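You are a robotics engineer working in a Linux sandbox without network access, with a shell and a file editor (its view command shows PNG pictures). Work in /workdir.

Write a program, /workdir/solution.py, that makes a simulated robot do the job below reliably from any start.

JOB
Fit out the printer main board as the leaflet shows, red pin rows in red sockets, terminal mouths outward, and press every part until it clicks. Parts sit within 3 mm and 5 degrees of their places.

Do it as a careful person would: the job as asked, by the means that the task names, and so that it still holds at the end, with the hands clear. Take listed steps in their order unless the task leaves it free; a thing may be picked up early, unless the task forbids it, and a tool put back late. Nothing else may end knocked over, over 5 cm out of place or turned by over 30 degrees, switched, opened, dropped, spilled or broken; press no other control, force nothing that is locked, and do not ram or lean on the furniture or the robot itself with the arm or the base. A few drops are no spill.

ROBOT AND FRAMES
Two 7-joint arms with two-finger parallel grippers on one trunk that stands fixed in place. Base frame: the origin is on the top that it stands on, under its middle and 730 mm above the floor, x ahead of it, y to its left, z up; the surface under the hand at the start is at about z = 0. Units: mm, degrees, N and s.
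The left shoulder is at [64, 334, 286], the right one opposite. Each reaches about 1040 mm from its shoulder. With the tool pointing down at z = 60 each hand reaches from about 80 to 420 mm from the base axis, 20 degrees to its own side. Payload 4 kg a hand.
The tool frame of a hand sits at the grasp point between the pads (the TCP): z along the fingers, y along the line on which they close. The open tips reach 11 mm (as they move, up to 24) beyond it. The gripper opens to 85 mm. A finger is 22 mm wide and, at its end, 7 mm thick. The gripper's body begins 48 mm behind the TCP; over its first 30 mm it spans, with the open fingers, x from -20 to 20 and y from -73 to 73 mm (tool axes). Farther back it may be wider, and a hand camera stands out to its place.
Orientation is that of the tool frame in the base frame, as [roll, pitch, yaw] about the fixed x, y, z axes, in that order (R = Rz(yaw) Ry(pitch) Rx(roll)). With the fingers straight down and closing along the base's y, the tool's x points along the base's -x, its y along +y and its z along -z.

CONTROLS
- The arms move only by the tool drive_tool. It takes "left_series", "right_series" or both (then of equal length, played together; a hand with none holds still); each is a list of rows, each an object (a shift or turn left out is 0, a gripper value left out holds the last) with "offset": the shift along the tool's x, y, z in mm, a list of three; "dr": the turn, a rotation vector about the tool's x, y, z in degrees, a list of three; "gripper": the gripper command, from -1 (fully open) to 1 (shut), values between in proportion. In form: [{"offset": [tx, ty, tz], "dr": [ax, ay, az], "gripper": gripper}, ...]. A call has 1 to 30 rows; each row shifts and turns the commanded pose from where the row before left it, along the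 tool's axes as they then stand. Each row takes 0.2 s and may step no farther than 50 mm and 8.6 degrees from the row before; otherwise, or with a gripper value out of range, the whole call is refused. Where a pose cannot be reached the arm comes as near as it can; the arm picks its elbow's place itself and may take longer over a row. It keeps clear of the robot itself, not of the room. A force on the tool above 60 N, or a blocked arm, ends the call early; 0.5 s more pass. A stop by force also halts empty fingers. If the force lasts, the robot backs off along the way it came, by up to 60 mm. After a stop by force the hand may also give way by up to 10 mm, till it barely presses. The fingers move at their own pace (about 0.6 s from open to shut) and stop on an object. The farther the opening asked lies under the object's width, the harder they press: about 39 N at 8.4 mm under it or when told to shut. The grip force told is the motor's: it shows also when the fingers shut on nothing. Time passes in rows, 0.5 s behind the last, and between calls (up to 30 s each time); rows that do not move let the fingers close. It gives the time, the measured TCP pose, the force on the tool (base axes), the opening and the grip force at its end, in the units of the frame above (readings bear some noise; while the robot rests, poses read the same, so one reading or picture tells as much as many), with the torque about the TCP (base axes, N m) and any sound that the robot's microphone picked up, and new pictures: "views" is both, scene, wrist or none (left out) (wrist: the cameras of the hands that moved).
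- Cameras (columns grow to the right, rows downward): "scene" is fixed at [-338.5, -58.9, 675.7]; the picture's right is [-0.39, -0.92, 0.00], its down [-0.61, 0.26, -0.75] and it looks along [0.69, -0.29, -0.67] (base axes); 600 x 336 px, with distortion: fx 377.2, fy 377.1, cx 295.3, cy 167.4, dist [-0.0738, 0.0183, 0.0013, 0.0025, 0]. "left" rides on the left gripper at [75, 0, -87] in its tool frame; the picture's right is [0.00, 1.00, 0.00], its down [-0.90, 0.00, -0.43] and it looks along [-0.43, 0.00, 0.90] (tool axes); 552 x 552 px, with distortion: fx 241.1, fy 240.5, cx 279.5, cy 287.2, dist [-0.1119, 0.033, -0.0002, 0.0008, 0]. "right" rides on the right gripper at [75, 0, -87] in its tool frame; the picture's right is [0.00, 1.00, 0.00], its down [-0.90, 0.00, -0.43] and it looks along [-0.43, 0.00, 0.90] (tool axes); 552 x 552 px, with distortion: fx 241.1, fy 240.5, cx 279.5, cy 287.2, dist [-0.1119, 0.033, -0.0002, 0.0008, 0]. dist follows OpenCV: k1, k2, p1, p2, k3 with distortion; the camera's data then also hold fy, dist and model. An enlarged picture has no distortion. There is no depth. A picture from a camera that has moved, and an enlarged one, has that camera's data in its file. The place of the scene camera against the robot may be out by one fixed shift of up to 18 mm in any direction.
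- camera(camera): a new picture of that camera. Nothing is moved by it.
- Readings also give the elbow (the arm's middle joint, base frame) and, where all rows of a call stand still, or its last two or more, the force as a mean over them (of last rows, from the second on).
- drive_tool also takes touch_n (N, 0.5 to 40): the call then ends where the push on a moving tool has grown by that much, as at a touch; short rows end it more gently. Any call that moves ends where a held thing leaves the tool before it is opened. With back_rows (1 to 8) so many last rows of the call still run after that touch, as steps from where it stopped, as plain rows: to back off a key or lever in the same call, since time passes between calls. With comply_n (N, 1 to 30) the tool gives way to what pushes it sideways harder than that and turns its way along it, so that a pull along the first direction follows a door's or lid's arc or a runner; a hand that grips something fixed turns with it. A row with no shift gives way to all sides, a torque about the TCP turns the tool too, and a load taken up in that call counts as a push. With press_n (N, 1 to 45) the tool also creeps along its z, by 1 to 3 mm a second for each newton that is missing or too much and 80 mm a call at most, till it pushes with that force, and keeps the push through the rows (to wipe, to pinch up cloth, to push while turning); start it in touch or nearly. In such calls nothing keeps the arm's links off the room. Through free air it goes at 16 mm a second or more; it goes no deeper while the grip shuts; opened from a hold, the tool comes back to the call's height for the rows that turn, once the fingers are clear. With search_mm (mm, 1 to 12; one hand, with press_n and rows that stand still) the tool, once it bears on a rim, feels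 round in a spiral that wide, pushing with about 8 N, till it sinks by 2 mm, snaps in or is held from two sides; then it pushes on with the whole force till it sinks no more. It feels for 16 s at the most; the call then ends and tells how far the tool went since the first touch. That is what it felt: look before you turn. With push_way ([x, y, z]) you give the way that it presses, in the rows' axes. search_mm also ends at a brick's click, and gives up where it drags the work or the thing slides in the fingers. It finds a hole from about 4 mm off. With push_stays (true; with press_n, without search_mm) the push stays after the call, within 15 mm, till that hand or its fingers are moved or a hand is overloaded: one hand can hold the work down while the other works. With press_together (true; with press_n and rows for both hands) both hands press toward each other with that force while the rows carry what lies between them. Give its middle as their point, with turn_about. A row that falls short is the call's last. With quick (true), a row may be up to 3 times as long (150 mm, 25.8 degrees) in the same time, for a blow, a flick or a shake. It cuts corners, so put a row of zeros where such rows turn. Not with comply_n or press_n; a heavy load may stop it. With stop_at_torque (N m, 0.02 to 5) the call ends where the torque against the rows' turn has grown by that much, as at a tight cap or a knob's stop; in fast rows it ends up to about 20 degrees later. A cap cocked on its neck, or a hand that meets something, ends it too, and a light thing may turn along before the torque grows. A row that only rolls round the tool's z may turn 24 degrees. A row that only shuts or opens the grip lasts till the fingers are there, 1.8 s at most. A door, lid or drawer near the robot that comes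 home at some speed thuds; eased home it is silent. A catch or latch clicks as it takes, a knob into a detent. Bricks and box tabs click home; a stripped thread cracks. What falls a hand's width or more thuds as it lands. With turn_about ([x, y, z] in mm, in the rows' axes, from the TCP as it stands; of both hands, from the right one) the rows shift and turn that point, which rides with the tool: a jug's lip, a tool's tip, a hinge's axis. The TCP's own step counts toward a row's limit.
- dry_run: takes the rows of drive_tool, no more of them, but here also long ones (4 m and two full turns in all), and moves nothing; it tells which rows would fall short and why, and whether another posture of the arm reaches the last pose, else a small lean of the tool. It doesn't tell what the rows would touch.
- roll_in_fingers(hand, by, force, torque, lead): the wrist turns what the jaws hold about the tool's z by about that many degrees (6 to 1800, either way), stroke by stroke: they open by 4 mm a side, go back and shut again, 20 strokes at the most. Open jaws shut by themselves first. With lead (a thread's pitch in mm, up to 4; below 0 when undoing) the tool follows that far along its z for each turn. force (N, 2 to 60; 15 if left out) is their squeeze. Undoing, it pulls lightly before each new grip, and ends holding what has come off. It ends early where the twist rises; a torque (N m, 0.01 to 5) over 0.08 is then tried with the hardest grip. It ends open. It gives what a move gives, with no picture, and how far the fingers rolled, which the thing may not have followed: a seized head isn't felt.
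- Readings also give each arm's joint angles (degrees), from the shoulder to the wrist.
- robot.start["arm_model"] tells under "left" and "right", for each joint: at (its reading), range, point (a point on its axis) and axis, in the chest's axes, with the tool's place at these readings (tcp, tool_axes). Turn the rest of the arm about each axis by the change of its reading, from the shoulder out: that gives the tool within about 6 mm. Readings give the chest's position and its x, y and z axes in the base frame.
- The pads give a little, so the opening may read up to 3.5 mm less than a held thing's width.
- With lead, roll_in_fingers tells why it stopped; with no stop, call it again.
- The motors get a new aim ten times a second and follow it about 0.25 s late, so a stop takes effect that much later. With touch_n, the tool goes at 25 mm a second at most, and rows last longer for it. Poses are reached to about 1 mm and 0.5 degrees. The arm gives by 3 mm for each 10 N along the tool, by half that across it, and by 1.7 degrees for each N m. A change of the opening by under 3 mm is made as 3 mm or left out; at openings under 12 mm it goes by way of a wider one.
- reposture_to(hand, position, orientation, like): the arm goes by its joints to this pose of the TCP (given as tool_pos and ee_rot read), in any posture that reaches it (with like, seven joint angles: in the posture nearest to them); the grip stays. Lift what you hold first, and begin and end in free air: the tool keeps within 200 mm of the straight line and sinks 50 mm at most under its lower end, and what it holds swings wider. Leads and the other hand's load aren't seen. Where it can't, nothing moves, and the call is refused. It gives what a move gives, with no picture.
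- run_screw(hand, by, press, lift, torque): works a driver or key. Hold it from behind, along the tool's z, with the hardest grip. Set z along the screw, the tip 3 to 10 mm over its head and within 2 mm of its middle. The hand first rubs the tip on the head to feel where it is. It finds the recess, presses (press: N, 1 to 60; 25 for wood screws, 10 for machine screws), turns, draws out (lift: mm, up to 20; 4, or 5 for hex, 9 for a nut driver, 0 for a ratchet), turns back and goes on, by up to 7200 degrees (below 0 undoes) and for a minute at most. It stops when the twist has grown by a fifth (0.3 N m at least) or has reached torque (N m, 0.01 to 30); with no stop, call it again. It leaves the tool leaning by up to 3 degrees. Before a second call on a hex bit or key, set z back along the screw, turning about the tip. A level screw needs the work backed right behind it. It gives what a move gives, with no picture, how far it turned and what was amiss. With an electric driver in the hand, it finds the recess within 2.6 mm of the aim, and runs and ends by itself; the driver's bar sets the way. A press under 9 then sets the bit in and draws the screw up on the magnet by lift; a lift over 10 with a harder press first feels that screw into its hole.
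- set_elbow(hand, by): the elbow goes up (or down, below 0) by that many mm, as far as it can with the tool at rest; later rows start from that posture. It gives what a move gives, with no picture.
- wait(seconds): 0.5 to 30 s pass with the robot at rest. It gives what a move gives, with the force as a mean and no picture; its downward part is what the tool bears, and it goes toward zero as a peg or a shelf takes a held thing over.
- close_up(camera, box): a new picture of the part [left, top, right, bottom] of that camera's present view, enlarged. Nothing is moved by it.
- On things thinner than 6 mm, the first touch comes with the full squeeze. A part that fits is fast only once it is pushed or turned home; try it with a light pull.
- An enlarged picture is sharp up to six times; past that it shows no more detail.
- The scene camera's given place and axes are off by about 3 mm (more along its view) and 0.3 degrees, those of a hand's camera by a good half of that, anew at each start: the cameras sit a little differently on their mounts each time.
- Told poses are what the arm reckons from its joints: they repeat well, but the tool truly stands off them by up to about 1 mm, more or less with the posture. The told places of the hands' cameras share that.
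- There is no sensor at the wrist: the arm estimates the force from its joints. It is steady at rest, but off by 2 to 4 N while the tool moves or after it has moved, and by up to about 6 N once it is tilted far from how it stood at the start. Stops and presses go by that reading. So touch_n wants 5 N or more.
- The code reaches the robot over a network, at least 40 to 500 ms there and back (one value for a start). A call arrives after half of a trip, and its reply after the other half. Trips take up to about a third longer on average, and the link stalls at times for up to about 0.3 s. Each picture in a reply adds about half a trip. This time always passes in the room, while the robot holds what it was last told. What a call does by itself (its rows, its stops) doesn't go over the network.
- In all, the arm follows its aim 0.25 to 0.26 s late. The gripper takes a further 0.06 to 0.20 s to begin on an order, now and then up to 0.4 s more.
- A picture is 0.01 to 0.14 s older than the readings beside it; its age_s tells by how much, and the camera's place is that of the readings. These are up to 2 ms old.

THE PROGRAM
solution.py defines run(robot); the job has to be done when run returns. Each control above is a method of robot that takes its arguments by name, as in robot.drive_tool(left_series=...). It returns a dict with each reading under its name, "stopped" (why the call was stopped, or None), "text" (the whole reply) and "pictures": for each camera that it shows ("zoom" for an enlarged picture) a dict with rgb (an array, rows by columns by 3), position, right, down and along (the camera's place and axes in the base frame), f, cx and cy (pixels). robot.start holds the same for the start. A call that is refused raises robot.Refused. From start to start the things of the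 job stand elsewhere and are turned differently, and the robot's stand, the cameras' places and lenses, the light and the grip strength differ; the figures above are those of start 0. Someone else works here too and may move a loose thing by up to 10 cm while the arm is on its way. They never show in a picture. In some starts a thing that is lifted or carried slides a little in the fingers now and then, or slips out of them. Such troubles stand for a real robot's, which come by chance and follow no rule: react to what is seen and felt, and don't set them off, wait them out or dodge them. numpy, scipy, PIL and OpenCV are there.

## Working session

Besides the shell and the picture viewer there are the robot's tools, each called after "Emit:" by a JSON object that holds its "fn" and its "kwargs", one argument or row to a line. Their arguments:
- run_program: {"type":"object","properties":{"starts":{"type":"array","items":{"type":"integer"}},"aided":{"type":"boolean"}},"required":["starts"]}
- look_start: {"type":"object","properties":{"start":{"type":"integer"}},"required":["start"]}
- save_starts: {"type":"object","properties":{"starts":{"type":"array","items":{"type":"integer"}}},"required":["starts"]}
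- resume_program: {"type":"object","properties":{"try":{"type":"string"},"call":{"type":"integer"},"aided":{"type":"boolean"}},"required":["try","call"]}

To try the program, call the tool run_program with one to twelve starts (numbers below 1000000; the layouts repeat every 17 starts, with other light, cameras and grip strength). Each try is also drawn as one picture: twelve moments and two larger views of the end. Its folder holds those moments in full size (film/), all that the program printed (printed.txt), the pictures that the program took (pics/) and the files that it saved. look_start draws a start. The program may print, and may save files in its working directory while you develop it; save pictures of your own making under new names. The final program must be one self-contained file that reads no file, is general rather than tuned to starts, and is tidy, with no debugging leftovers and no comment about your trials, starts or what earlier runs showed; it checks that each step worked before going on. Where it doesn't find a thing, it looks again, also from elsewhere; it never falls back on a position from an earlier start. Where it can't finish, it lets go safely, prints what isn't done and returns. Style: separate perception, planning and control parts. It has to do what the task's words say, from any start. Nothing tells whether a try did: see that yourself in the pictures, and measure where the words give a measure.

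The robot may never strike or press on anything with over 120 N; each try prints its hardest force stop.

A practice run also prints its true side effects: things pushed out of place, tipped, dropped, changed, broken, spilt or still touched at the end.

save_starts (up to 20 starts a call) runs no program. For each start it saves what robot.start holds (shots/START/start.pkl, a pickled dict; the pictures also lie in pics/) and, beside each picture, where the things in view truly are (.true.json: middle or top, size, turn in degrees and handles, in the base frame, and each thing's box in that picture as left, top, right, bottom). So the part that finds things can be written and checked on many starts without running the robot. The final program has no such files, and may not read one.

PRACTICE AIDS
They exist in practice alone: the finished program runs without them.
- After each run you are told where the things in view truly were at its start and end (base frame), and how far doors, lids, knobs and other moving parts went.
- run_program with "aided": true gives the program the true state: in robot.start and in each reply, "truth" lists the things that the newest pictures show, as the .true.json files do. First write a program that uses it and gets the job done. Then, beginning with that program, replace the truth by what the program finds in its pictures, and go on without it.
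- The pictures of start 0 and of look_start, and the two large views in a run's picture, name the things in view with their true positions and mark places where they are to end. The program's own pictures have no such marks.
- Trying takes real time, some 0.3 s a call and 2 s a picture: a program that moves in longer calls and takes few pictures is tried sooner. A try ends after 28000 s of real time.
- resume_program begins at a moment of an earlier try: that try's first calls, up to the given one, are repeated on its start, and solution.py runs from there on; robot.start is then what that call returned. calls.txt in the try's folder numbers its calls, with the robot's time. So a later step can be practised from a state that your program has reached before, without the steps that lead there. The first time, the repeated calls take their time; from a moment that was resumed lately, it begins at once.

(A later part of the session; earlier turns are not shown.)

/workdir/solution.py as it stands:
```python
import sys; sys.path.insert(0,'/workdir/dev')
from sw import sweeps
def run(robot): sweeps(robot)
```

Emit:
{"fn": "run_program", "kwargs": {
  "starts": [3,4,1,11],
  "aided": true
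}}

```text
start 3: the program ran to its end; ended at 257 s after 100 calls; force stops 0; side effects: none; picture: runs/028_start3/film.png
truly, at the start (base frame, mm): printer main board middle [263.0, -249.0, 39.0], turned -45.0 degrees; stepper driver middle [105.0, -8.0, 11.0], turned -99.0 degrees; stepper driver middle [226.0, -107.0, 19.0], turned 160.0 degrees; stepper driver middle [201.0, -36.0, 12.0], turned 55.0 degrees; stepper driver middle [127.0, -89.0, 19.0], turned 147.0 degrees; stepper driver middle [173.0, 8.0, 9.0], turned 20.0 degrees; radio module middle [162.0, -148.0, 19.0], turned -83.0 degrees; board fuse middle [320.0, -186.0, 14.0], turned -50.0 degrees; board fuse middle [232.0, -326.0, 14.0], turned -131.0 degrees; terminal block middle [326.0, -411.0, 19.0], turned 127.0 degrees; terminal block middle [157.0, -374.0, 7.0], turned 90.0 degrees; fan bridge middle [81.0, -180.0, 26.0], turned -45.0 degrees; driver fan middle [232.0, -447.0, 7.0], turned -70.0 degrees; main board leaflet middle [467.0, -137.0, 133.0], turned -42.0 degrees; small work board middle [247.0, -247.0, 11.0], turned -45.0 degrees
truly, at the end (base frame, mm): printer main board middle [263.0, -249.0, 39.0], turned -45.0 degrees; stepper driver middle [226.0, -107.0, 19.0], turned 160.0 degrees; radio module middle [162.0, -148.0, 19.0], turned -83.0 degrees; board fuse middle [349.0, -192.0, 14.0], turned -40.0 degrees; board fuse middle [294.0, -355.0, 14.0], turned -127.0 degrees; terminal block middle [315.0, -394.0, 19.0], turned 128.0 degrees; terminal block middle [157.0, -374.0, 7.0], turned 90.0 degrees; fan bridge middle [81.0, -180.0, 26.0], turned -45.0 degrees; driver fan middle [232.0, -447.0, 7.0], turned -70.0 degrees
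yellow t87 l SWEEP 25mm 0deg w0 s87 -0>-0 [429 -74] c5.6 way in part [ 0.4  0.1 -0.9] tool [0.9 0.4 0. ] -> off 8.9 mm 9 deg
yellow t87 l SWEEP 45mm 0deg w0 s87 -0>-0 [472 -54] c6.4 way in part [-0.   0.1 -1. ] tool [-0.  1.  0.] -> off 2.0 mm 1 deg
yellow t87 l SWEEP 12mm 0deg w0 s87 12>12 [472 -44] c6.2 way in part [-0.9  0.  -0.4] tool [-0.9 -0.4 -0.2] -> off 3.5 mm 2 deg
yellow t87 l SWEEP 12mm 0deg w0 s87 12>12 [472 -32] c6.3 way in part [-0.9  0.  -0.4] tool [-0.4  0.9 -0.2] -> off 8.2 mm 3 deg
red fu t87 l SWEEP 12mm 0deg w0 s87 -0>-0 [372 108] c4.5 way in part [-0.9 -0.  -0.4] tool [-0.4 -0.9 -0. ] -> off 7.4 mm 5 deg
red fu t87 l SWEEP 12mm 0deg w0 s87 -0>-0 [376 109] c4.5 way in part [-1.  -0.  -0.3] tool [ 1.  -0.3 -0. ] -> off 1.1 mm 2 deg
red fu t87 l SWEEP 12mm 0deg w0 s87 -0>-0 [386 103] c4.6 way in part [-0.9  0.   0.4] tool [-0.9 -0.4 -0. ] -> off 6.6 mm 7 deg
red fu t87 l SWEEP 12mm 0deg w0 s87 -0>-0 [377 120] c4.6 way in part [ 0.4 -0.1 -0.9] tool [ 0.9 -0.4 -0. ] -> off 4.8 mm 4 deg
green  t90 r SWEEP 12mm 0deg w0 s90 -0>-0 [510 -64] c3.5 way in part [0.9 0.  0.4] tool [ 0.4 -0.9 -0. ] -> off 3.9 mm 1 deg
green  t90 r SWEEP 12mm 0deg w0 s90 -0>-0 [500 -62] c3.8 way in part [0.9 0.  0.4] tool [-0.4  0.9  0. ] -> off 4.6 mm 1 deg
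Not fitted: stepper driver, stepper driver, stepper driver, stepper driver, stepper driver, radio module, red fuse, yellow fuse, green terminal, orange terminal, fan bridge, fan.
layout 3 calls 100 t 257 cpu 45 real 863

start 4: the program ran to its end; ended at 295 s after 102 calls; force stops 0; side effects: none; picture: runs/028_start4/film.png
truly, at the start (base frame, mm): printer main board middle [256.0, -239.0, 39.0], turned -46.0 degrees; stepper driver middle [110.0, -28.0, 19.0], turned -165.0 degrees; stepper driver middle [167.0, -50.0, 19.0], turned 5.0 degrees; stepper driver middle [159.0, 48.0, 7.0], turned 102.0 degrees; stepper driver middle [15.0, -179.0, 11.0], turned 80.0 degrees; stepper driver middle [-17.0, -148.0, 12.0], turned -137.0 degrees; radio module middle [106.0, -96.0, 19.0], turned -117.0 degrees; board fuse middle [406.0, -305.0, 14.0], turned -63.0 degrees; board fuse middle [339.0, -319.0, 14.0], turned 60.0 degrees; terminal block middle [250.0, -350.0, 19.0], turned -146.0 degrees; terminal block middle [371.0, -248.0, 19.0], turned -117.0 degrees; fan bridge middle [76.0, -168.0, 26.0], turned -46.0 degrees; driver fan middle [260.0, -435.0, 15.0], turned -32.0 degrees; main board leaflet middle [437.0, -77.0, 133.0], turned -43.0 degrees
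truly, at the end (base frame, mm): printer main board middle [256.0, -239.0, 39.0], turned -46.0 degrees; stepper driver middle [110.0, -28.0, 19.0], turned -165.0 degrees; stepper driver middle [167.0, -50.0, 19.0], turned 5.0 degrees; stepper driver middle [188.0, 53.0, 7.0], turned 86.0 degrees; stepper driver middle [15.0, -179.0, 11.0], turned 80.0 degrees; stepper driver middle [-17.0, -148.0, 11.0], turned -136.0 degrees; radio module middle [106.0, -96.0, 19.0], turned -117.0 degrees; board fuse middle [425.0, -282.0, 14.0], turned -50.0 degrees; board fuse middle [307.0, -355.0, 14.0], turned 50.0 degrees; terminal block middle [250.0, -350.0, 19.0], turned -146.0 degrees; terminal block middle [371.0, -248.0, 19.0], turned -117.0 degrees; fan bridge middle [76.0, -168.0, 26.0], turned -46.0 degrees; driver fan middle [260.0, -435.0, 15.0], turned -32.0 degrees; main board leaflet middle [437.0, -77.0, 133.0], turned -43.0 degrees
red fu t87 r SWEEP 24mm 15deg w0 s87 -0>-0 [500 106] c6.4 way in part [-0.3  0.1 -1. ] tool [0.3 1.  0. ] -> off 7.0 mm 1 deg
red fu t87 r SWEEP 12mm 0deg w0 s87 -0>-0 [496 110] c4.9 way in part [-0.9  0.  -0.4] tool [-0.4  0.9  0. ] -> off 4.1 mm 2 deg
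red fu t87 r SWEEP 12mm 0deg w0 s87 -0>-0 [489 113] c4.9 way in part [-0.9  0.  -0.4] tool [ 0.4 -0.9 -0. ] -> off 4.5 mm 2 deg
red fu t87 l SWEEP 12mm 0deg w0 s87 -0>-0 [501 113] c4.9 way in part [ 0.9  0.  -0.4] tool [ 0.9 -0.4 -0. ] -> off 0.7 mm 2 deg
yellow t87 l SWEEP 12mm 0deg w0 s87 -0>-0 [462   1] c4.9 way in part [-1.  -0.   0.1] tool [-0.1 -1.  -0. ] -> off 2.9 mm 4 deg
yellow t87 l SWEEP 12mm 0deg w0 s87 -0>-0 [460  -8] c4.9 way in part [-1.   0.  -0.1] tool [-0.1  1.   0. ] -> off 1.9 mm 2 deg
yellow t87 l SWEEP 12mm 0deg w0 s87 -0>-0 [458 -22] c5.1 way in part [-1.   0.  -0.3] tool [-1.  -0.3 -0. ] -> off 2.3 mm 2 deg
yellow t87 l SWEEP 12mm 0deg w0 s87 -0>-0 [457 -33] c5.4 way in part [-0.9  0.  -0.4] tool [0.9 0.4 0. ] -> off 2.3 mm 2 deg
steppe t104 l SWEEP 12mm 0deg w0 s104 12>12 [ 75 164] c4.6 way in part [ 0.   1.  -0.1] tool [-1.   0.1 -0.2] -> off 4.1 mm 8 deg
steppe t104 l SWEEP 12mm 0deg w0 s104 12>12 [ 83 179] c8.2 way in part [ 0.1  0.9 -0.4] tool [-0.9  0.4 -0.2] -> off 5.1 mm 8 deg
Not fitted: stepper driver, stepper driver, stepper driver, stepper driver, stepper driver, radio module, red fuse, yellow fuse, green terminal, orange terminal, fan bridge, fan.
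layout 4 calls 102 t 295 cpu 36 real 955

start 1: the program ran to its end; ended at 225 s after 89 calls; force stops 0; side effects: none; picture: runs/028_start1/film.png
truly, at the start (base frame, mm): printer main board middle [263.0, -249.0, 39.0], turned -45.0 degrees; stepper driver middle [160.0, -295.0, 19.0], turned -112.0 degrees; stepper driver middle [90.0, -81.0, 19.0], turned 109.0 degrees; stepper driver middle [183.0, -9.0, 11.0], turned 34.0 degrees; stepper driver middle [288.0, -144.0, 19.0], turned 103.0 degrees; stepper driver middle [234.0, -95.0, 19.0], turned -78.0 degrees; radio module middle [216.0, -134.0, 19.0], turned -135.0 degrees; board fuse middle [445.0, -253.0, 2.0], turned -31.0 degrees; board fuse middle [393.0, -329.0, 14.0], turned -134.0 degrees; terminal block middle [209.0, -350.0, 19.0], turned -18.0 degrees; terminal block middle [352.0, -223.0, 19.0], turned -87.0 degrees; fan bridge middle [81.0, -180.0, 26.0], turned -45.0 degrees; driver fan middle [277.0, -406.0, 19.0], turned -94.0 degrees; main board leaflet middle [420.0, -48.0, 133.0], turned -50.0 degrees; small work board middle [248.0, -247.0, 11.0], turned -45.0 degrees
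truly, at the end (base frame, mm): printer main board middle [263.0, -249.0, 39.0], turned -45.0 degrees; stepper driver middle [160.0, -295.0, 19.0], turned -112.0 degrees; stepper driver middle [183.0, -9.0, 11.0], turned 34.0 degrees; stepper driver middle [288.0, -144.0, 19.0], turned 103.0 degrees; stepper driver middle [234.0, -95.0, 19.0], turned -78.0 degrees; radio module middle [230.0, -136.0, 19.0], turned -142.0 degrees; board fuse middle [445.0, -253.0, 2.0], turned -31.0 degrees; board fuse middle [372.0, -365.0, 14.0], turned -128.0 degrees; terminal block middle [209.0, -350.0, 19.0], turned -18.0 degrees; terminal block middle [352.0, -199.0, 19.0], turned -87.0 degrees; fan bridge middle [81.0, -180.0, 26.0], turned -45.0 degrees; driver fan middle [277.0, -406.0, 19.0], turned -94.0 degrees; main board leaflet middle [420.0, -48.0, 133.0], turned -50.0 degrees
yellow t87 r SWEEP 12mm 0deg w0 s87 -0>-0 [523  34] c5.3 way in part [ 1.   0.  -0.3] tool [0.3 1.  0. ] -> off 2.9 mm 1 deg
yellow t87 r SWEEP 12mm 0deg w0 s87 -0>-0 [525  25] c5.4 way in part [ 1.   0.  -0.3] tool [-0.3 -1.  -0. ] -> off 2.6 mm 2 deg
yellow t87 r SWEEP 12mm 0deg w0 s87 -0>-0 [529  17] c5.4 way in part [ 0.9  0.  -0.4] tool [ 0.9 -0.4 -0. ] -> off 3.2 mm 2 deg
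yellow t87 r SWEEP 12mm 0deg w0 s87 -0>-0 [532   6] c5.6 way in part [ 0.9  0.  -0.4] tool [-0.9  0.4  0. ] -> off 1.9 mm 2 deg
orange t90 l SWEEP 12mm 0deg w0 s90 -0>-0 [404 107] c2.6 way in part [-1. -0. -0.] tool [-1. -0. -0.] -> off 0.4 mm 1 deg
orange t90 l SWEEP 12mm 0deg w0 s90 -0>-0 [396 117] c2.2 way in part [-1.   0.  -0.1] tool [1.  0.1 0. ] -> off 1.0 mm 1 deg
radio  t0 l SWEEP 12mm 0deg w0 s0 -0>-0 [257  53] c2.0 way in part [0.4 0.9 0. ] tool [0.9 0.4 0. ] -> off 4.3 mm 3 deg
radio  t0 l SWEEP 14mm 15deg w0 s0 -0>-0 [258  69] c2.4 way in part [-0.9 -0.4  0. ] tool [0.4 0.9 0. ] -> off 2.7 mm 5 deg
Not fitted: stepper driver, stepper driver, stepper driver, stepper driver, stepper driver, radio module, red fuse, yellow fuse, green terminal, orange terminal, fan bridge, fan.
layout 1 calls 89 t 225 cpu 31 real 742

start 11: the program ran to its end; ended at 109 s after 47 calls; force stops 0; side effects: none; picture: runs/028_start11/film.png
truly, at the start (base frame, mm): printer main board middle [279.0, -194.0, 39.0], turned 133.0 degrees; stepper driver middle [144.0, 36.0, 9.0], turned 67.0 degrees; stepper driver middle [137.0, -27.0, 19.0], turned -58.0 degrees; stepper driver middle [184.0, -115.0, 19.0], turned 0.0 degrees; stepper driver middle [124.0, -134.0, 19.0], turned -46.0 degrees; stepper driver middle [175.0, -44.0, 19.0], turned -124.0 degrees; radio module middle [165.0, -279.0, 19.0], turned 30.0 degrees; board fuse middle [204.0, -256.0, 14.0], turned 31.0 degrees; board fuse middle [207.0, -382.0, 2.0], turned -158.0 degrees; terminal block middle [226.0, -337.0, 19.0], turned -75.0 degrees; terminal block middle [332.0, -293.0, 19.0], turned 30.0 degrees; fan bridge middle [81.0, -180.0, 26.0], turned -45.0 degrees; driver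 fan middle [233.0, -439.0, 7.0], turned -176.0 degrees; main board leaflet middle [457.0, -101.0, 133.0], turned -45.0 degrees; small work board middle [248.0, -247.0, 11.0], turned -45.0 degrees
truly, at the end (base frame, mm): printer main board middle [279.0, -194.0, 39.0], turned 133.0 degrees; stepper driver middle [144.0, 36.0, 9.0], turned 67.0 degrees; stepper driver middle [137.0, -27.0, 19.0], turned -58.0 degrees; stepper driver middle [184.0, -115.0, 19.0], turned 0.0 degrees; stepper driver middle [124.0, -134.0, 19.0], turned -46.0 degrees; stepper driver middle [175.0, -44.0, 19.0], turned -124.0 degrees; radio module middle [165.0, -279.0, 19.0], turned 30.0 degrees; board fuse middle [179.0, -229.0, 14.0], turned 13.0 degrees; board fuse middle [207.0, -382.0, 2.0], turned -158.0 degrees; terminal block middle [226.0, -337.0, 19.0], turned -75.0 degrees; terminal block middle [332.0, -293.0, 19.0], turned 30.0 degrees; fan bridge middle [81.0, -180.0, 26.0], turned -45.0 degrees; driver fan middle [233.0, -439.0, 7.0], turned -176.0 degrees; main board leaflet middle [457.0, -101.0, 133.0], turned -45.0 degrees
red fu t87 l SWEEP 12mm 0deg w0 s87 -0>-0 [306 -29] c4.9 way in part [ 0.3  0.1 -1. ] tool [ 0.3 -1.  -0. ] -> off 2.8 mm 1 deg
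red fu t87 l SWEEP 12mm 0deg w0 s87 -0>-0 [296 -26] c4.9 way in part [ 0.3  0.1 -1. ] tool [-1.  -0.3 -0. ] -> off 2.8 mm 0 deg
red fu t87 l SWEEP 12mm 0deg w0 s87 -0>-0 [284 -24] c5.2 way in part [ 0.1  0.1 -1. ] tool [1.  0.1 0. ] -> off 1.4 mm 0 deg
red fu t87 l SWEEP 13mm 15deg w0 s95 -8>-8 [282 -33] c7.4 way in part [-0.9 -0.   0.4] tool [ 0.9 -0.4  0.1] -> off 2.8 mm 3 deg
yellow fuse none
Not fitted: stepper driver, stepper driver, stepper driver, stepper driver, stepper driver, radio module, red fuse, yellow fuse, green terminal, orange terminal, fan bridge, fan.
layout 11 calls 47 t 109 cpu 15 real 363
```

```bash
cd /workdir; ls; ls src; wc -l src/*.py; ls dev | tr '\n' ' '
```

```text
dev
pics
runs
shots
solution.py
src
start0
v
00_head.py
05_boxes.py
07_shape.py
10_robot.py
12_parts.py
20_view.py
25_fit.py
27_find.py
30_world.py
40_kin.py
45_motion.py
47_sight.py
50_grips.py
55_plan.py
60_arm.py
65_crew.py
70_scout.py
80_handler.py
90_job.py
    95 src/00_head.py
    88 src/05_boxes.py
    78 src/07_shape.py
    67 src/10_robot.py
   141 src/12_parts.py
   110 src/20_view.py
   306 src/25_fit.py
   329 src/27_find.py
   130 src/30_world.py
    70 src/40_kin.py
   189 src/45_motion.py
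    61 src/47_sight.py
   184 src/50_grips.py
   390 src/55_plan.py
   180 src/60_arm.py
    86 src/65_crew.py
   167 src/70_scout.py
   335 src/80_handler.py
    92 src/90_job.py
  3098 total
__pycache__ a.txt b.txt b3_0.pkl b3_7.pkl board.pkl board2.pkl build.py cal.pkl cal_0.pkl cal_8.pkl cat0.py col.pkl collect.py dbg.py dim2.py dim_bridge.pkl dim_driver.pkl dim_fan.pkl dim_green.pkl dim_orange.pkl dim_radio.pkl dim_red.pkl dim_yellow.pkl dims.py e1.py e10.py e11.py e12.py e13.py e14.py e15.py e16.py e17.py e2.py e3.py e4.py e5.py e6.py e7.py e8.py e9.py ed.py explore.py fake.py go.py go0.sh hard.pkl kp.py lib.py loc_0.pkl loc_8.pkl log.py m_board.py m_board2.py m_board3.py m_parts.py m_parts2.py mk2.py mkworld.py mon.sh mon.txt mouth.pkl o.png o1.png pl_32_383.pkl pl_32_453.pkl pl_49_395.pkl pl_a.txt poses.pkl probe1.py rep0.py seats.py see0.py sheet.py snaps.py solution_027.py src_bak1 src_bak10 src_bak11 src_bak12 src_bak2 src_bak3 src_bak4 src_bak5 src_bak6 src_bak7 src_bak8 src_bak9 st.py stub.py sw.py t1.py t10.py t11.py t12.py t13.py t14.py t15.py t16.py t17.py t18.py t19.py t2.py t20.py t21.py t22.py t23.py t24.py t25.py t26.py t27.py t28.py t29.py t3.py t30.py t31.py t32.py t33.py t34.py t35.py t36.py t37.py t38.py t39.py t4.py t40.py t41.py t42.py t43.py t44.py t45.py t46.py t47.py t48.py t49.py t5.py t50.py t51.log t51.py t6.py t60.py t61.py t62.py t63.py t64.py t65.py t66.py t67.py t68.py t69.py t7.py t70.py t71.py t72.py t73.py t74.py t75.py t76.py t77.py t8.py t80.py t81.py t82.py t83.py t9.py t_board.py t_col.py t_leads.py t_leaf.py t_park.py t_plan.py t_surv.py term.pkl tf.py top.py tr.py ts.py tt.py twin.pkl util.py vw.py worlds 
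```

```bash
cd /workdir; cat dev/build.py; cat dev/ed.py
```

```text
import glob,sys,re
src='\n\n\n'.join(open(f).read().strip('\n') for f in sorted(glob.glob('/workdir/src/*.py')))+'\n'
src=re.sub(r'\n{4,}','\n\n\n',src)
open('/workdir/dev/lib.py','w').write(src)
if len(sys.argv)>1: open('/workdir/solution.py','w').write(src)
def path(f): return '/workdir/src/'+f+('' if f.endswith('.py') else '.py')
def sub(f,a,b):
    f=path(f); s=open(f).read(); assert s.count(a)==1,(f,a[:60],s.count(a)); open(f,'w').write(s.replace(a,b))
def cut(f,a,b,new):
    """replace from a (incl) up to b (excl; None = end)"""
    f=path(f); s=open(f).read(); assert s.count(a)==1,(f,a[:60],s.count(a)); i=s.index(a); j=len(s) if b is None else s.index(b,i+1)
    open(f,'w').write(s[:i]+new+s[j:])
```

```bash
cd /workdir; cp dev/solution_027.py solution.py; cat src/55_plan.py
```

```text
# ======================================================================
# Planning: transfers
# ======================================================================

ONE_MORE = 4.0          # the cost of any transfer besides the one into the seat
LAST_RESORT = 30.0      # that of a rough grip; a sweep, a drag, or moving a neighbour out of the way, costs yet more
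SWEEP_HEIGHT, SWEEP_GAP = 1.3, 2.0      # of the finger tips above the level in a sweep, and from the part before and after it


class Stop:
    """A tool pose at which a part is taken or left; it is reached from a posture that lies by a height along a way from it."""

    def __init__(self, tool, way, height, posture, strain):
        self.tool, self.way, self.height, self.posture, self.cost = tool, way, height, posture, strain_cost(strain)


class Transfer:
    """One arm takes a part in one grip and leaves it at a goal pose: on a level, or in a carrier's seat."""

    def __init__(self, arm, part, grip, pick, put, goal, cost, seat=None, carrier=None):
        self.arm, self.part, self.grip, self.pick, self.put, self.goal = arm, part, grip, pick, put, goal
        self.seat, self.carrier = seat, carrier
        self.cost = cost + pick.cost + put.cost + joint_travel(pick.posture, put.posture) / 2
        self.way = None         # the postures that carry the part from above the pick to above the put


class Sweep(Transfer):
    """The shut fingers come down beside a part, and push it along the level that it lies on."""


class Drag(Transfer):
    """The shut fingers bear on a part with the edge of their pads, and draw it along the level that it lies on."""


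def strain_cost(strain):
    return 0.4 * strain


def cheapest(options):
    """Best-first search. An option is a cost with a transfer, or a least cost with a generator of finer options."""
    heap, order = [], itertools.count()
    while not isinstance(options, Transfer):
        for cost, option in options:
            if np.isfinite(cost):
                heapq.heappush(heap, (cost, next(order), option))
        if not heap:
            return None
        options = heapq.heappop(heap)[2]
    return options


class Planner:
    """Finds the next transfer toward filling a seat, in the world as it is known just now."""

    def __init__(self, crew, seat, failures=()):
        self.crew, self.world, self.seat, self.failures = crew, crew.world, seat, failures
        self.arms, self.carrier = list(crew.arms.values()), self.world.the(seat.carrier)
        self.free_spots, self.lying_poses = functools.cache(self.free_spots), functools.cache(self.lying_poses)

    def next_transfer(self):
        parts = self.world.loose(self.seat.kind)
        return cheapest([(0, self.into_seat(part)) for part in parts] + [(2 * ONE_MORE, self.detours(parts))])

    def loose_near(self, places, reach):
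        return [thing for thing in self.world.loose() if thing.kind is not BRIDGE
                and any(0 < np.linalg.norm(thing.middle - place) < reach + thing.kind.shape.radius for place in places)]

    def detours(self, parts):
        """Ways to get some parts to where they can be taken for the seat, or to clear the seat if it is hemmed in."""
        if any(self.next_steps):
            yield from ((2 * ONE_MORE, self.onto_level(part)) for part in parts)
            neighbours = self.loose_near([part.middle for part in parts], 45)
        else:
            parts, neighbours = self.loose_near([apply(self.carrier.pose, self.seat.poses[0][:3, 3])], 60), []
        sweep_cost, drag_cost = (share * LAST_RESORT + ONE_MORE * sum(isinstance(failure, sort) for failure in self.failures)
                                 for sort, share in ((Sweep, 1.75), (Drag, 2)))
        yield from ((LAST_RESORT, self.into_the_open(part, LAST_RESORT)) for part in parts)
        yield from ((sweep_cost, self.swept(part, sweep_cost)) for part in parts)
        yield from ((drag_cost, self.dragged(part, drag_cost)) for part in parts)
        yield from ((2.4 * LAST_RESORT, self.into_the_open(thing, 2.4 * LAST_RESORT)) for thing in neighbours)

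    def obstacles(self, *without):
        return sum((arm.reach.base for arm in self.arms), self.world.obstacles(*without))

    def stop(self, arm, T, boxes, part, ways, near=None):
        """How an arm, with boxes that ride with its tool, comes to the pose T along one of some ways; None if it can't."""
        obstacles, all_round = self.crew.obstacles(arm, part), self.crew.obstacles(arm) + self.world.unexplored
        postures = arm.reach.postures(T, obstacles, near)[0][:4]
        for way in ways if len(postures) else ():
            heights = np.arange(20, 141, 10)
            raised = boxes.at([moved(T, height * way) for height in heights])
            passes, stays = (raised.clearances(others + arm.reach.base, 15).reshape(len(heights), -1).min(axis=1) > room
                             for others, room in ((obstacles, 1.5), (all_round, TRAVEL_MARGIN + 2)))
            for height in heights[np.logical_and.accumulate(passes) & stays][:1]:
                for q, strain in zip(postures, arm.reach.strain(postures)):
                    for share in (0.5, 1):
                        q = None if q is None else arm.reach.follow(q, moved(T, share * height * way))
                    if q is not None and arm.reach.slack(q[None], all_round)[0] > 0:
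                        return Stop(T, way, height, q, strain)
        return None

    def pick_stop(self, arm, part, grip):
        T = part.pose @ grip.tool
        return self.stop(arm, T, grip.hand(True), part, ways_out(T))

    def put_stop(self, arm, kind, grip, goal, part=None, way=None, near=None):
        T = goal @ grip.tool
        return self.stop(arm, T, grip.hand(False) + kind.solid.at(grip.hold), part, ways_out(T) if way is None else [way], near)

    def carried(self, transfer):
        """A transfer with its way through the air, if there is one; the higher that is, the more it costs."""
        arm, part, grip = transfer.arm, transfer.part, transfer.grip
        transfer.way = arm.reach.path(transfer.pick.posture, transfer.put.posture, self.crew.obstacles(arm, part) + self.world.unexplored,
                                      hand_boxes(grip.width) + part.kind.solid.at(grip.hold), LOW_WAYS)
        if transfer.way:
            yield transfer.cost + max(arm.reach.kin.forward(np.array(transfer.way))[2][:, 2, 3].max() - 150, 0) / 100, transfer

    def families(self, part, grips, which, extra):
        """Some grips on a part by families: the least cost in each, its most promising grips and their costs so far."""
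        up = part.pose[2, :3]
        room = grips.heights(which, up) + part.pose[2, 3]
        room[:, :2] -= self.world.level_under(part.solid.corners()).min()
        costs = grips.costs[which] + extra + lean_cost(-grips.tools[which, :3, 2] @ up)
        for failure in self.failures:
            if failure.part.kind is part.kind:
                costs += ONE_MORE * (np.sum(grips.holds[which, :3, :3] * failure.grip.hold[:3, :3], axis=(1, 2)) > 2.95)
        over_bench = costs + crowding_cost(np.minimum(room, 6))
        room[:, 2:] -= WORK_BOARD_SIZE[2]
        over_board = costs + crowding_cost(np.minimum(room, 6))
        few = np.union1d(grips.best_of_families(which, over_bench, 30), grips.best_of_families(which, over_board, 40))
        for family in np.unique(grips.families[which[few]]):
            some = few[grips.families[which[few]] == family]
            yield over_bench[some].min(), which[some], costs[some]

    def sockets(self):
        """The ways into the seat: the part's pose in it, the grips that can put it there and their costs."""
        return [(self.carrier.pose @ pose, *seat_grips(self.seat, index)) for index, pose in enumerate(self.seat.poses)]

    def seat_crowding(self, which, goal, part=None):
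        grips, way = grips_of(self.seat.kind), goal[:3, 2]
        return (grips.crowding(which, goal, self.obstacles(part, self.carrier), False, way)
                + grips.crowding(which, goal, self.carrier.solid, False, way) / 4)

    def into_seat(self, part):
        grips = grips_of(part.kind)

        def by_family(which, costs, goal):
            costs = costs + grips.crowding(which, part.pose, self.obstacles(part), True) + self.seat_crowding(which, goal, part)
            for arm in self.arms:
                yield costs.min(), by_arm(arm, grips[which[costs.argmin()]], costs.min(), goal)

        def by_arm(arm, grip, cost, goal):
            pick = self.pick_stop(arm, part, grip)
            put = pick and self.put_stop(arm, part.kind, grip, goal, part, goal[:3, 2], pick.posture)
            if put:
                transfer = Transfer(arm, part, grip, pick, put, goal, cost, self.seat, self.carrier)
                yield transfer.cost, self.carried(transfer)

        for goal, allowed, extra in self.sockets():
            for least, which, costs in self.families(part, grips, allowed, extra):
                yield least + 1.5, by_family(which, costs, goal)

    def last_steps(self, taking):
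        """The best grips into the seat, given each grip's cost of taking the part: cost, grip and arms."""
        grips, options, steps = grips_of(self.seat.kind), [], []
        for goal, which, costs in self.sockets():
            costs = costs + grips.costs[which] + taking[which]
            few = grips.best_of_families(which, costs, 12)
            which, costs = which[few], costs[few] + self.seat_crowding(which[few], goal)
            options += [(costs[i], grips[which[i]], goal) for i in grips.best_of_families(which, costs, 1)]
        for cost, grip, goal in sorted(options, key=lambda option: option[0]):
            if steps and cost > min(step[0] for step in steps) + 1.5:
                break
            puts = [(arm, self.put_stop(arm, self.seat.kind, grip, goal, way=goal[:3, 2])) for arm in self.arms]
            steps += [(cost + put.cost, grip, [arm]) for arm, put in puts if put]
        return steps

    def next_steps(self):
        """For each side that the part may lie on, the best grips to go on with: cost of all that follows, grip, arms."""
        grips = grips_of(self.seat.kind)
        steps = last = [self.last_steps(taking) for taking, _, _ in grips.on_sides]
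        for _ in range(2):
            onward = [putting + min((step[0] for step in some), default=np.inf)
                      for (_, putting, _), some in zip(grips.on_sides, steps)]
            steps = []
            for (taking, _, _), own in zip(grips.on_sides, last):
                costs = ONE_MORE + 3 + grips.costs + taking + np.min(onward, axis=0)
                some = own + [(costs[i], grips[i], self.arms) for i in grips.best_of_families(grips.every, costs, 1)[:4]]
                some.sort(key=lambda step: step[0])
                steps.append([step for step in some[:6] if step[0] < some[0][0] + 2])
        return steps

    def free_spots(self, part):
        """Places on the work board with room to set a part down, and their costs."""
        board, (length, width, height) = self.world.the(WORK_BOARD), WORK_BOARD_SIZE
        spots = apply(board.pose, [(x, y, height) for x in np.arange(-length / 2 + 30, length / 2 - 29, 20)
                                   for y in np.arange(-width / 2 + 30, width / 2 - 29, 20)])
        room = (self.world.solids(part, board) + board.solid[1:]).distances(spots).min(axis=1) - min(part.kind.shape.radius, 30)
        costs = 30 / np.clip(room, 1, 45) + np.linalg.norm(spots - part.middle, axis=1) / 400
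        kept = []
        for i in np.argsort(costs):
            if room[i] > 10 and all(np.linalg.norm(spots[i] - spots[k]) > 35 for k in kept):
                kept.append(i)
        return spots[kept], costs[kept]

    def awkwardness(self, arms, part, grip, poses, picking):
        """A rough cost of a grip on a part at each of many poses: how near things are, and how the arm is strained."""
        tools, boxes = poses @ grip.tool, grip.hand(picking)
        room = boxes.at(tools).clearances(self.obstacles(part), 12).reshape(len(tools), len(boxes))
        costs = crowding_cost(np.minimum(room + np.repeat([2, 0], [2, len(boxes) - 2]), 12))
        free = np.isfinite(costs)
        costs[free] += strain_cost(np.min([arm.reach.least_strains(tools[free]) for arm in arms], axis=0))
        return costs

    def spread_out(self, part, R):
        """Poses of a part at the free spots, turned by R and then every way about the vertical, and their costs."""
        (spots, costs), spins = self.free_spots(part), UPRIGHT[::5]
        poses = np.array([lying(part.kind, spin @ R, spot) for spot in spots for spin in spins]).reshape(-1, 4, 4)
        return poses, np.repeat(costs, len(spins))

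    def lying_poses(self, part, side):
        """The best poses of a part on one of its sides to go on from: cost, pose and the step that follows."""
        (poses, costs), steps = self.spread_out(part, aligning(part.kind.rests[side], Z)), self.next_steps[side]
        onward = np.array([costs + cost - 0.5 + self.awkwardness(arms, part, grip, poses, True) for cost, grip, arms in steps])
        costs, which = onward.min(axis=0), onward.argmin(axis=0)
        return [(costs[i], poses[i], steps[which[i]]) for i in np.argsort(costs)[:200] if np.isfinite(costs[i])]

    def onto_level(self, part):
        """Ways to set a part down on a side and at a place from which its seat is nearer."""
        grips = grips_of(part.kind)

        def by_family(side, which, costs, onward):
            costs = costs + grips.crowding(which, part.pose, self.obstacles(part), True)
            best = which[costs.argmin()]
            for arm in self.arms:
                yield costs.min() + onward, by_arm(arm, side, grips[best], grips.on_sides[side][2][best], costs.min())

        def by_arm(arm, side, grip, up, cost):
            pick = self.pick_stop(arm, part, grip)
            places = self.lying_poses(part, side) if pick else ()
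            if places:
                tipped, height = aligning(up, part.kind.rests[side]), WORK_BOARD_SIZE[2]
                goals = np.array([lying(part.kind, T[:3, :3] @ tipped, (*apply(T, part.kind.shape.middle)[:2], height))
                                  for _, T, _ in places])
                costs = cost - 0.5 + self.awkwardness([arm], part, grip, goals, False) + [place[0] for place in places]
                costs[[distance_between(goal, part.pose) < 15 and angle_between(goal, part.pose) < 20 for goal in goals]] = np.inf
                for i in np.argsort(costs)[:12]:
                    yield costs[i] + pick.cost + 0.3, by_goal(arm, grip, pick, goals[i], costs[i], *places[i][1:])

        def by_goal(arm, grip, pick, goal, cost, landed, step):
            put = self.put_stop(arm, part.kind, grip, goal, part, near=pick.posture)
            with self.world.supposing(part, landed):
                leads_on = put and any(self.pick_stop(next_arm, part, step[1]) for next_arm in step[2])
            if leads_on:
                transfer = Transfer(arm, part, grip, pick, put, goal, cost - put.cost)
                yield transfer.cost, self.carried(transfer)

        for side, ((_, putting, _), steps) in enumerate(zip(grips.on_sides, self.next_steps)):
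            for least, which, costs in self.families(part, grips, grips.every, putting + ONE_MORE) if steps else ():
                yield least + steps[0][0] + 1.5, by_family(side, which, costs, steps[0][0] + 1.5)

    def into_the_open(self, part, extra):
        """Ways to take a part in any grip and leave it, no matter how it falls, at a free spot somewhere else."""
        grips = rough_grips(part)

        def by_family(which, costs):
            costs = costs + grips.crowding(which, part.pose, self.obstacles(part), True, -part.pose[:3, :3] @ grips.holds[which[0], 2, :3])
            for arm in self.arms:
                yield costs.min() + 2, by_arm(arm, grips[which[costs.argmin()]], costs.min())

        def by_arm(arm, grip, cost):
            pick = self.pick_stop(arm, part, grip)
            if pick:
                goals, costs = self.spread_out(part, part.pose[:3, :3])
                lowest = (grip.hand(False).at(grip.tool).corners() @ part.pose[2, :3]).min() + goals[:, 2, 3]
                goals[:, 2, 3] += np.maximum(WORK_BOARD_SIZE[2] + 2 - lowest, 0)
                costs = cost + costs + self.awkwardness([arm], part, grip, goals, False)
                costs[np.linalg.norm(goals[:, :3, 3] - part.pose[:3, 3], axis=1) < 70] = np.inf
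                for i in np.argsort(costs)[:12]:
                    yield costs[i] + pick.cost, by_goal(arm, grip, pick, goals[i], costs[i])

        def by_goal(arm, grip, pick, goal, cost):
            put = self.put_stop(arm, part.kind, grip, goal, part, near=pick.posture)
            if put:
                transfer = Transfer(arm, part, grip, pick, put, goal, cost - put.cost)
                yield transfer.cost, self.carried(transfer)

        for least, which, costs in self.families(part, grips, grips.every, extra) if grips else ():
            yield least + 2, by_family(which, costs)

    def tracks(self, part, moves):
        """The best of some moves (length, heading and turn) of a part along its level, to where the pads can take it.

        Each comes with its cost, as a stack of transforms in the base frame.
        """
        grips, middle = grips_of(part.kind), shift(*part.kind.body.at(part.pose).corners().mean(axis=0))
        tracks = np.array([[middle @ frame(turn(Z, share * spin), share * length * turn(Z, heading) @ X) @ inverse(middle)
                            for share in np.linspace(0, 1, 7)] for length, heading, spin in moves])
        room = part.solid.at(shift(z=2) @ tracks).clearances(self.obstacles(part), 3).reshape(*tracks.shape[:2], -1).min(axis=2)
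        stays_level = self.world.level_under((tracks[:, -1] @ middle)[:, :3, 3]) == self.world.level_under(middle[:3, 3])
        free = stays_level & (room.min(axis=1) > np.minimum(room[:, 0], 1) - 1.5)
        if not free.any():
            return []
        tracks, costs = tracks[free], np.abs(moves)[free] @ (1 / 50, 0, 1 / 60) + np.maximum(2 - room[free], 0).mean(axis=1)
        taking = grips.costs + grips.on_sides[np.argmax(np.array(part.kind.rests) @ part.pose[2, :3])][0]
        costs += np.min([taking[i] + self.awkwardness(self.arms, part, grips[i], tracks[:, -1] @ part.pose, True)
                         for i in grips.best_of_families(grips.every, taking, 1)[:24]], axis=0)
        return [(costs[i], tracks[i]) for i in np.argsort(costs)[:12]]

    def strokes(self, sort, part, tools, track, least):
        """Sweeps or drags that take the shut fingers along a track, from one of some tool poses with their costs."""
        hand, obstacles = hand_boxes(0), self.obstacles(part)

        def by_arm(arm, tool, cost):
            pick = self.stop(arm, tool, hand, part, [Z])
            put = pick and self.stop(arm, track[-1] @ tool, hand, part, [Z], pick.posture)
            if put and arm.reach.follow(pick.posture, moved(put.tool, pick.height * Z)) is not None:
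                stroke = sort(arm, part, Grip(inverse(tool) @ part.pose, 0, 0, False), pick, put, track[-1] @ part.pose, cost)
                yield stroke.cost, stroke

        for extra, tool in tools:
            room = hand.at(track @ tool).clearances(obstacles, 6).reshape(len(track), -1) + 1.5
            repeats = sum(isinstance(failure, sort) and angle_between(failure.pick.tool, tool) < 25 for failure in self.failures)
            cost = least + extra + crowding_cost(room).max() / 2 + ONE_MORE * repeats
            for arm in self.arms:
                yield cost, by_arm(arm, tool, cost)

    def swept(self, part, extra):
        """Ways to push a part along by one of its sides, with the pads flat on that."""
        corners, body = part.kind.shape.boxes.at(part.pose).corners(), part.kind.body.at(part.pose).corners()
        for way in (sign * unit(axis * (1, 1, 0)) for axis in part.pose[:3, :3].T if abs(axis[2]) < 0.4 for sign in (1, -1)):
            heading, across = np.degrees(np.arctan2(way[1], way[0])), np.cross(Z, way)
            foot = ((corners @ way).min() - SWEEP_GAP) * way + (body @ across).mean() * across + (corners[:, 2].min() + SWEEP_HEIGHT) * Z
            on_pins = (body @ way).min() - (corners @ way).min() > 2
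            tilts = (0, np.eye(3)), (1, turn(across, 12)), (2, turn(way, 8)), (2, turn(way, -8))
            tools = [(4 * on_pins + abs(aside) / 2 + cost,
                      pushing(tilt @ pointing_down(heading + yaw), foot + aside * across, way, np.ptp(corners[:, 2])))
                     for yaw in range(0, 360, 90) for aside in (0, -3, 3) for cost, tilt in tilts]
            moves = [(length, heading + off, spin) for length in (12, 25, 45, 70) for off in range(-24, 25, 8)
                     for spin in (0, -15, 15) if abs(off - spin) < 25]
            yield from ((extra + cost, self.strokes(Sweep, part, tools, track, extra + cost)) for cost, track in self.tracks(part, moves))

    def dragged(self, part, extra):
        """Ways to draw a part along and turn it under the finger tips, in one stroke or more."""
        top = shift(*part.kind.body.at(part.pose).corners()[:, :2].mean(axis=0), part.solid.corners()[:, 2].max())
        tools = [(abs(lean) / 15, top @ on_finger_tips(yaw, lean)) for yaw in range(0, 360, 15) for lean in (12, -12, 20, -20, 32, -32)]
        moves = [move for move in itertools.product((3, 12, 25, 45, 70), range(0, 360, 20), range(-80, 81, 20)) if move[0] > 3 or move[2]]
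        for (cost, track), count in itertools.product(self.tracks(part, moves), (1, 2, 3)):
            cost += extra + ONE_MORE * (count - 1)
            yield cost, self.strokes(Drag, part, tools, track[:1 + 6 // count], cost)

    def press_stop(self, part, point):
        """An arm and a stop for pressing a point of a part home with the tips of the shut fingers; None if there is none."""
        options, hand = [], hand_boxes(0)
        for yaw, lean, arm in itertools.product(range(0, 360, 45), (0, 15, -15, 30, -30), self.arms):
            T = part.pose @ shift(*point) @ on_finger_tips(yaw, lean)
            cost = crowding_cost(hand.at(T).clearances(self.obstacles(part), 6)[None])[0] + abs(lean) / 5 + yaw % 90 / 45
            stop = cost < min((option[0] for option in options), default=np.inf) and self.stop(arm, T, hand, part, [part.pose[:3, 2]])
            if stop:
                options.append((cost + stop.cost + joint_travel(stop.posture, arm.posture), arm, stop))
        return min(options, key=lambda option: option[0])[1:] if options else None


def on_finger_tips(yaw, lean):
    """The tool pose in which the tips of the shut fingers bear on the origin from above: flat, or with an edge if they lean."""
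    return frame(pointing_down(yaw, lean)) @ shift(PAD_HALF_WIDTH * np.sign(lean), 0, -tip_reach(0))


def pushing(R, foot, way, height):
    """The tool pose, turned by R, in which the shut fingers stand just behind a foot as seen along a way, up to a height above it."""
    points = (hand_boxes(0).corners() - tip_reach(0) * Z) @ R.T
    low = points[points[:, 2] < points[:, 2].min() + height]
    return frame(R, foot - (low @ way).max() * way - low[:, 2].min() * Z) @ shift(z=-tip_reach(0))


def ways_out(T):
    """The ways in which a hand at the pose T can leave a part that lies between its pads: upward, or backward."""
    upward = unit(Z - T[2, 1] * T[:3, 1])
    return upward, unit(upward - T[:3, 2]), -T[:3, 2]


def lying(kind, R, spot):
    """The pose of a part, turned by R, whose middle is above a spot and whose lowest corner is level with it."""
    middle, lowest = R @ kind.shape.middle, (kind.solid.corners() @ R[2]).min()
    return frame(R, np.subtract(spot, (middle[0], middle[1], lowest)))
```

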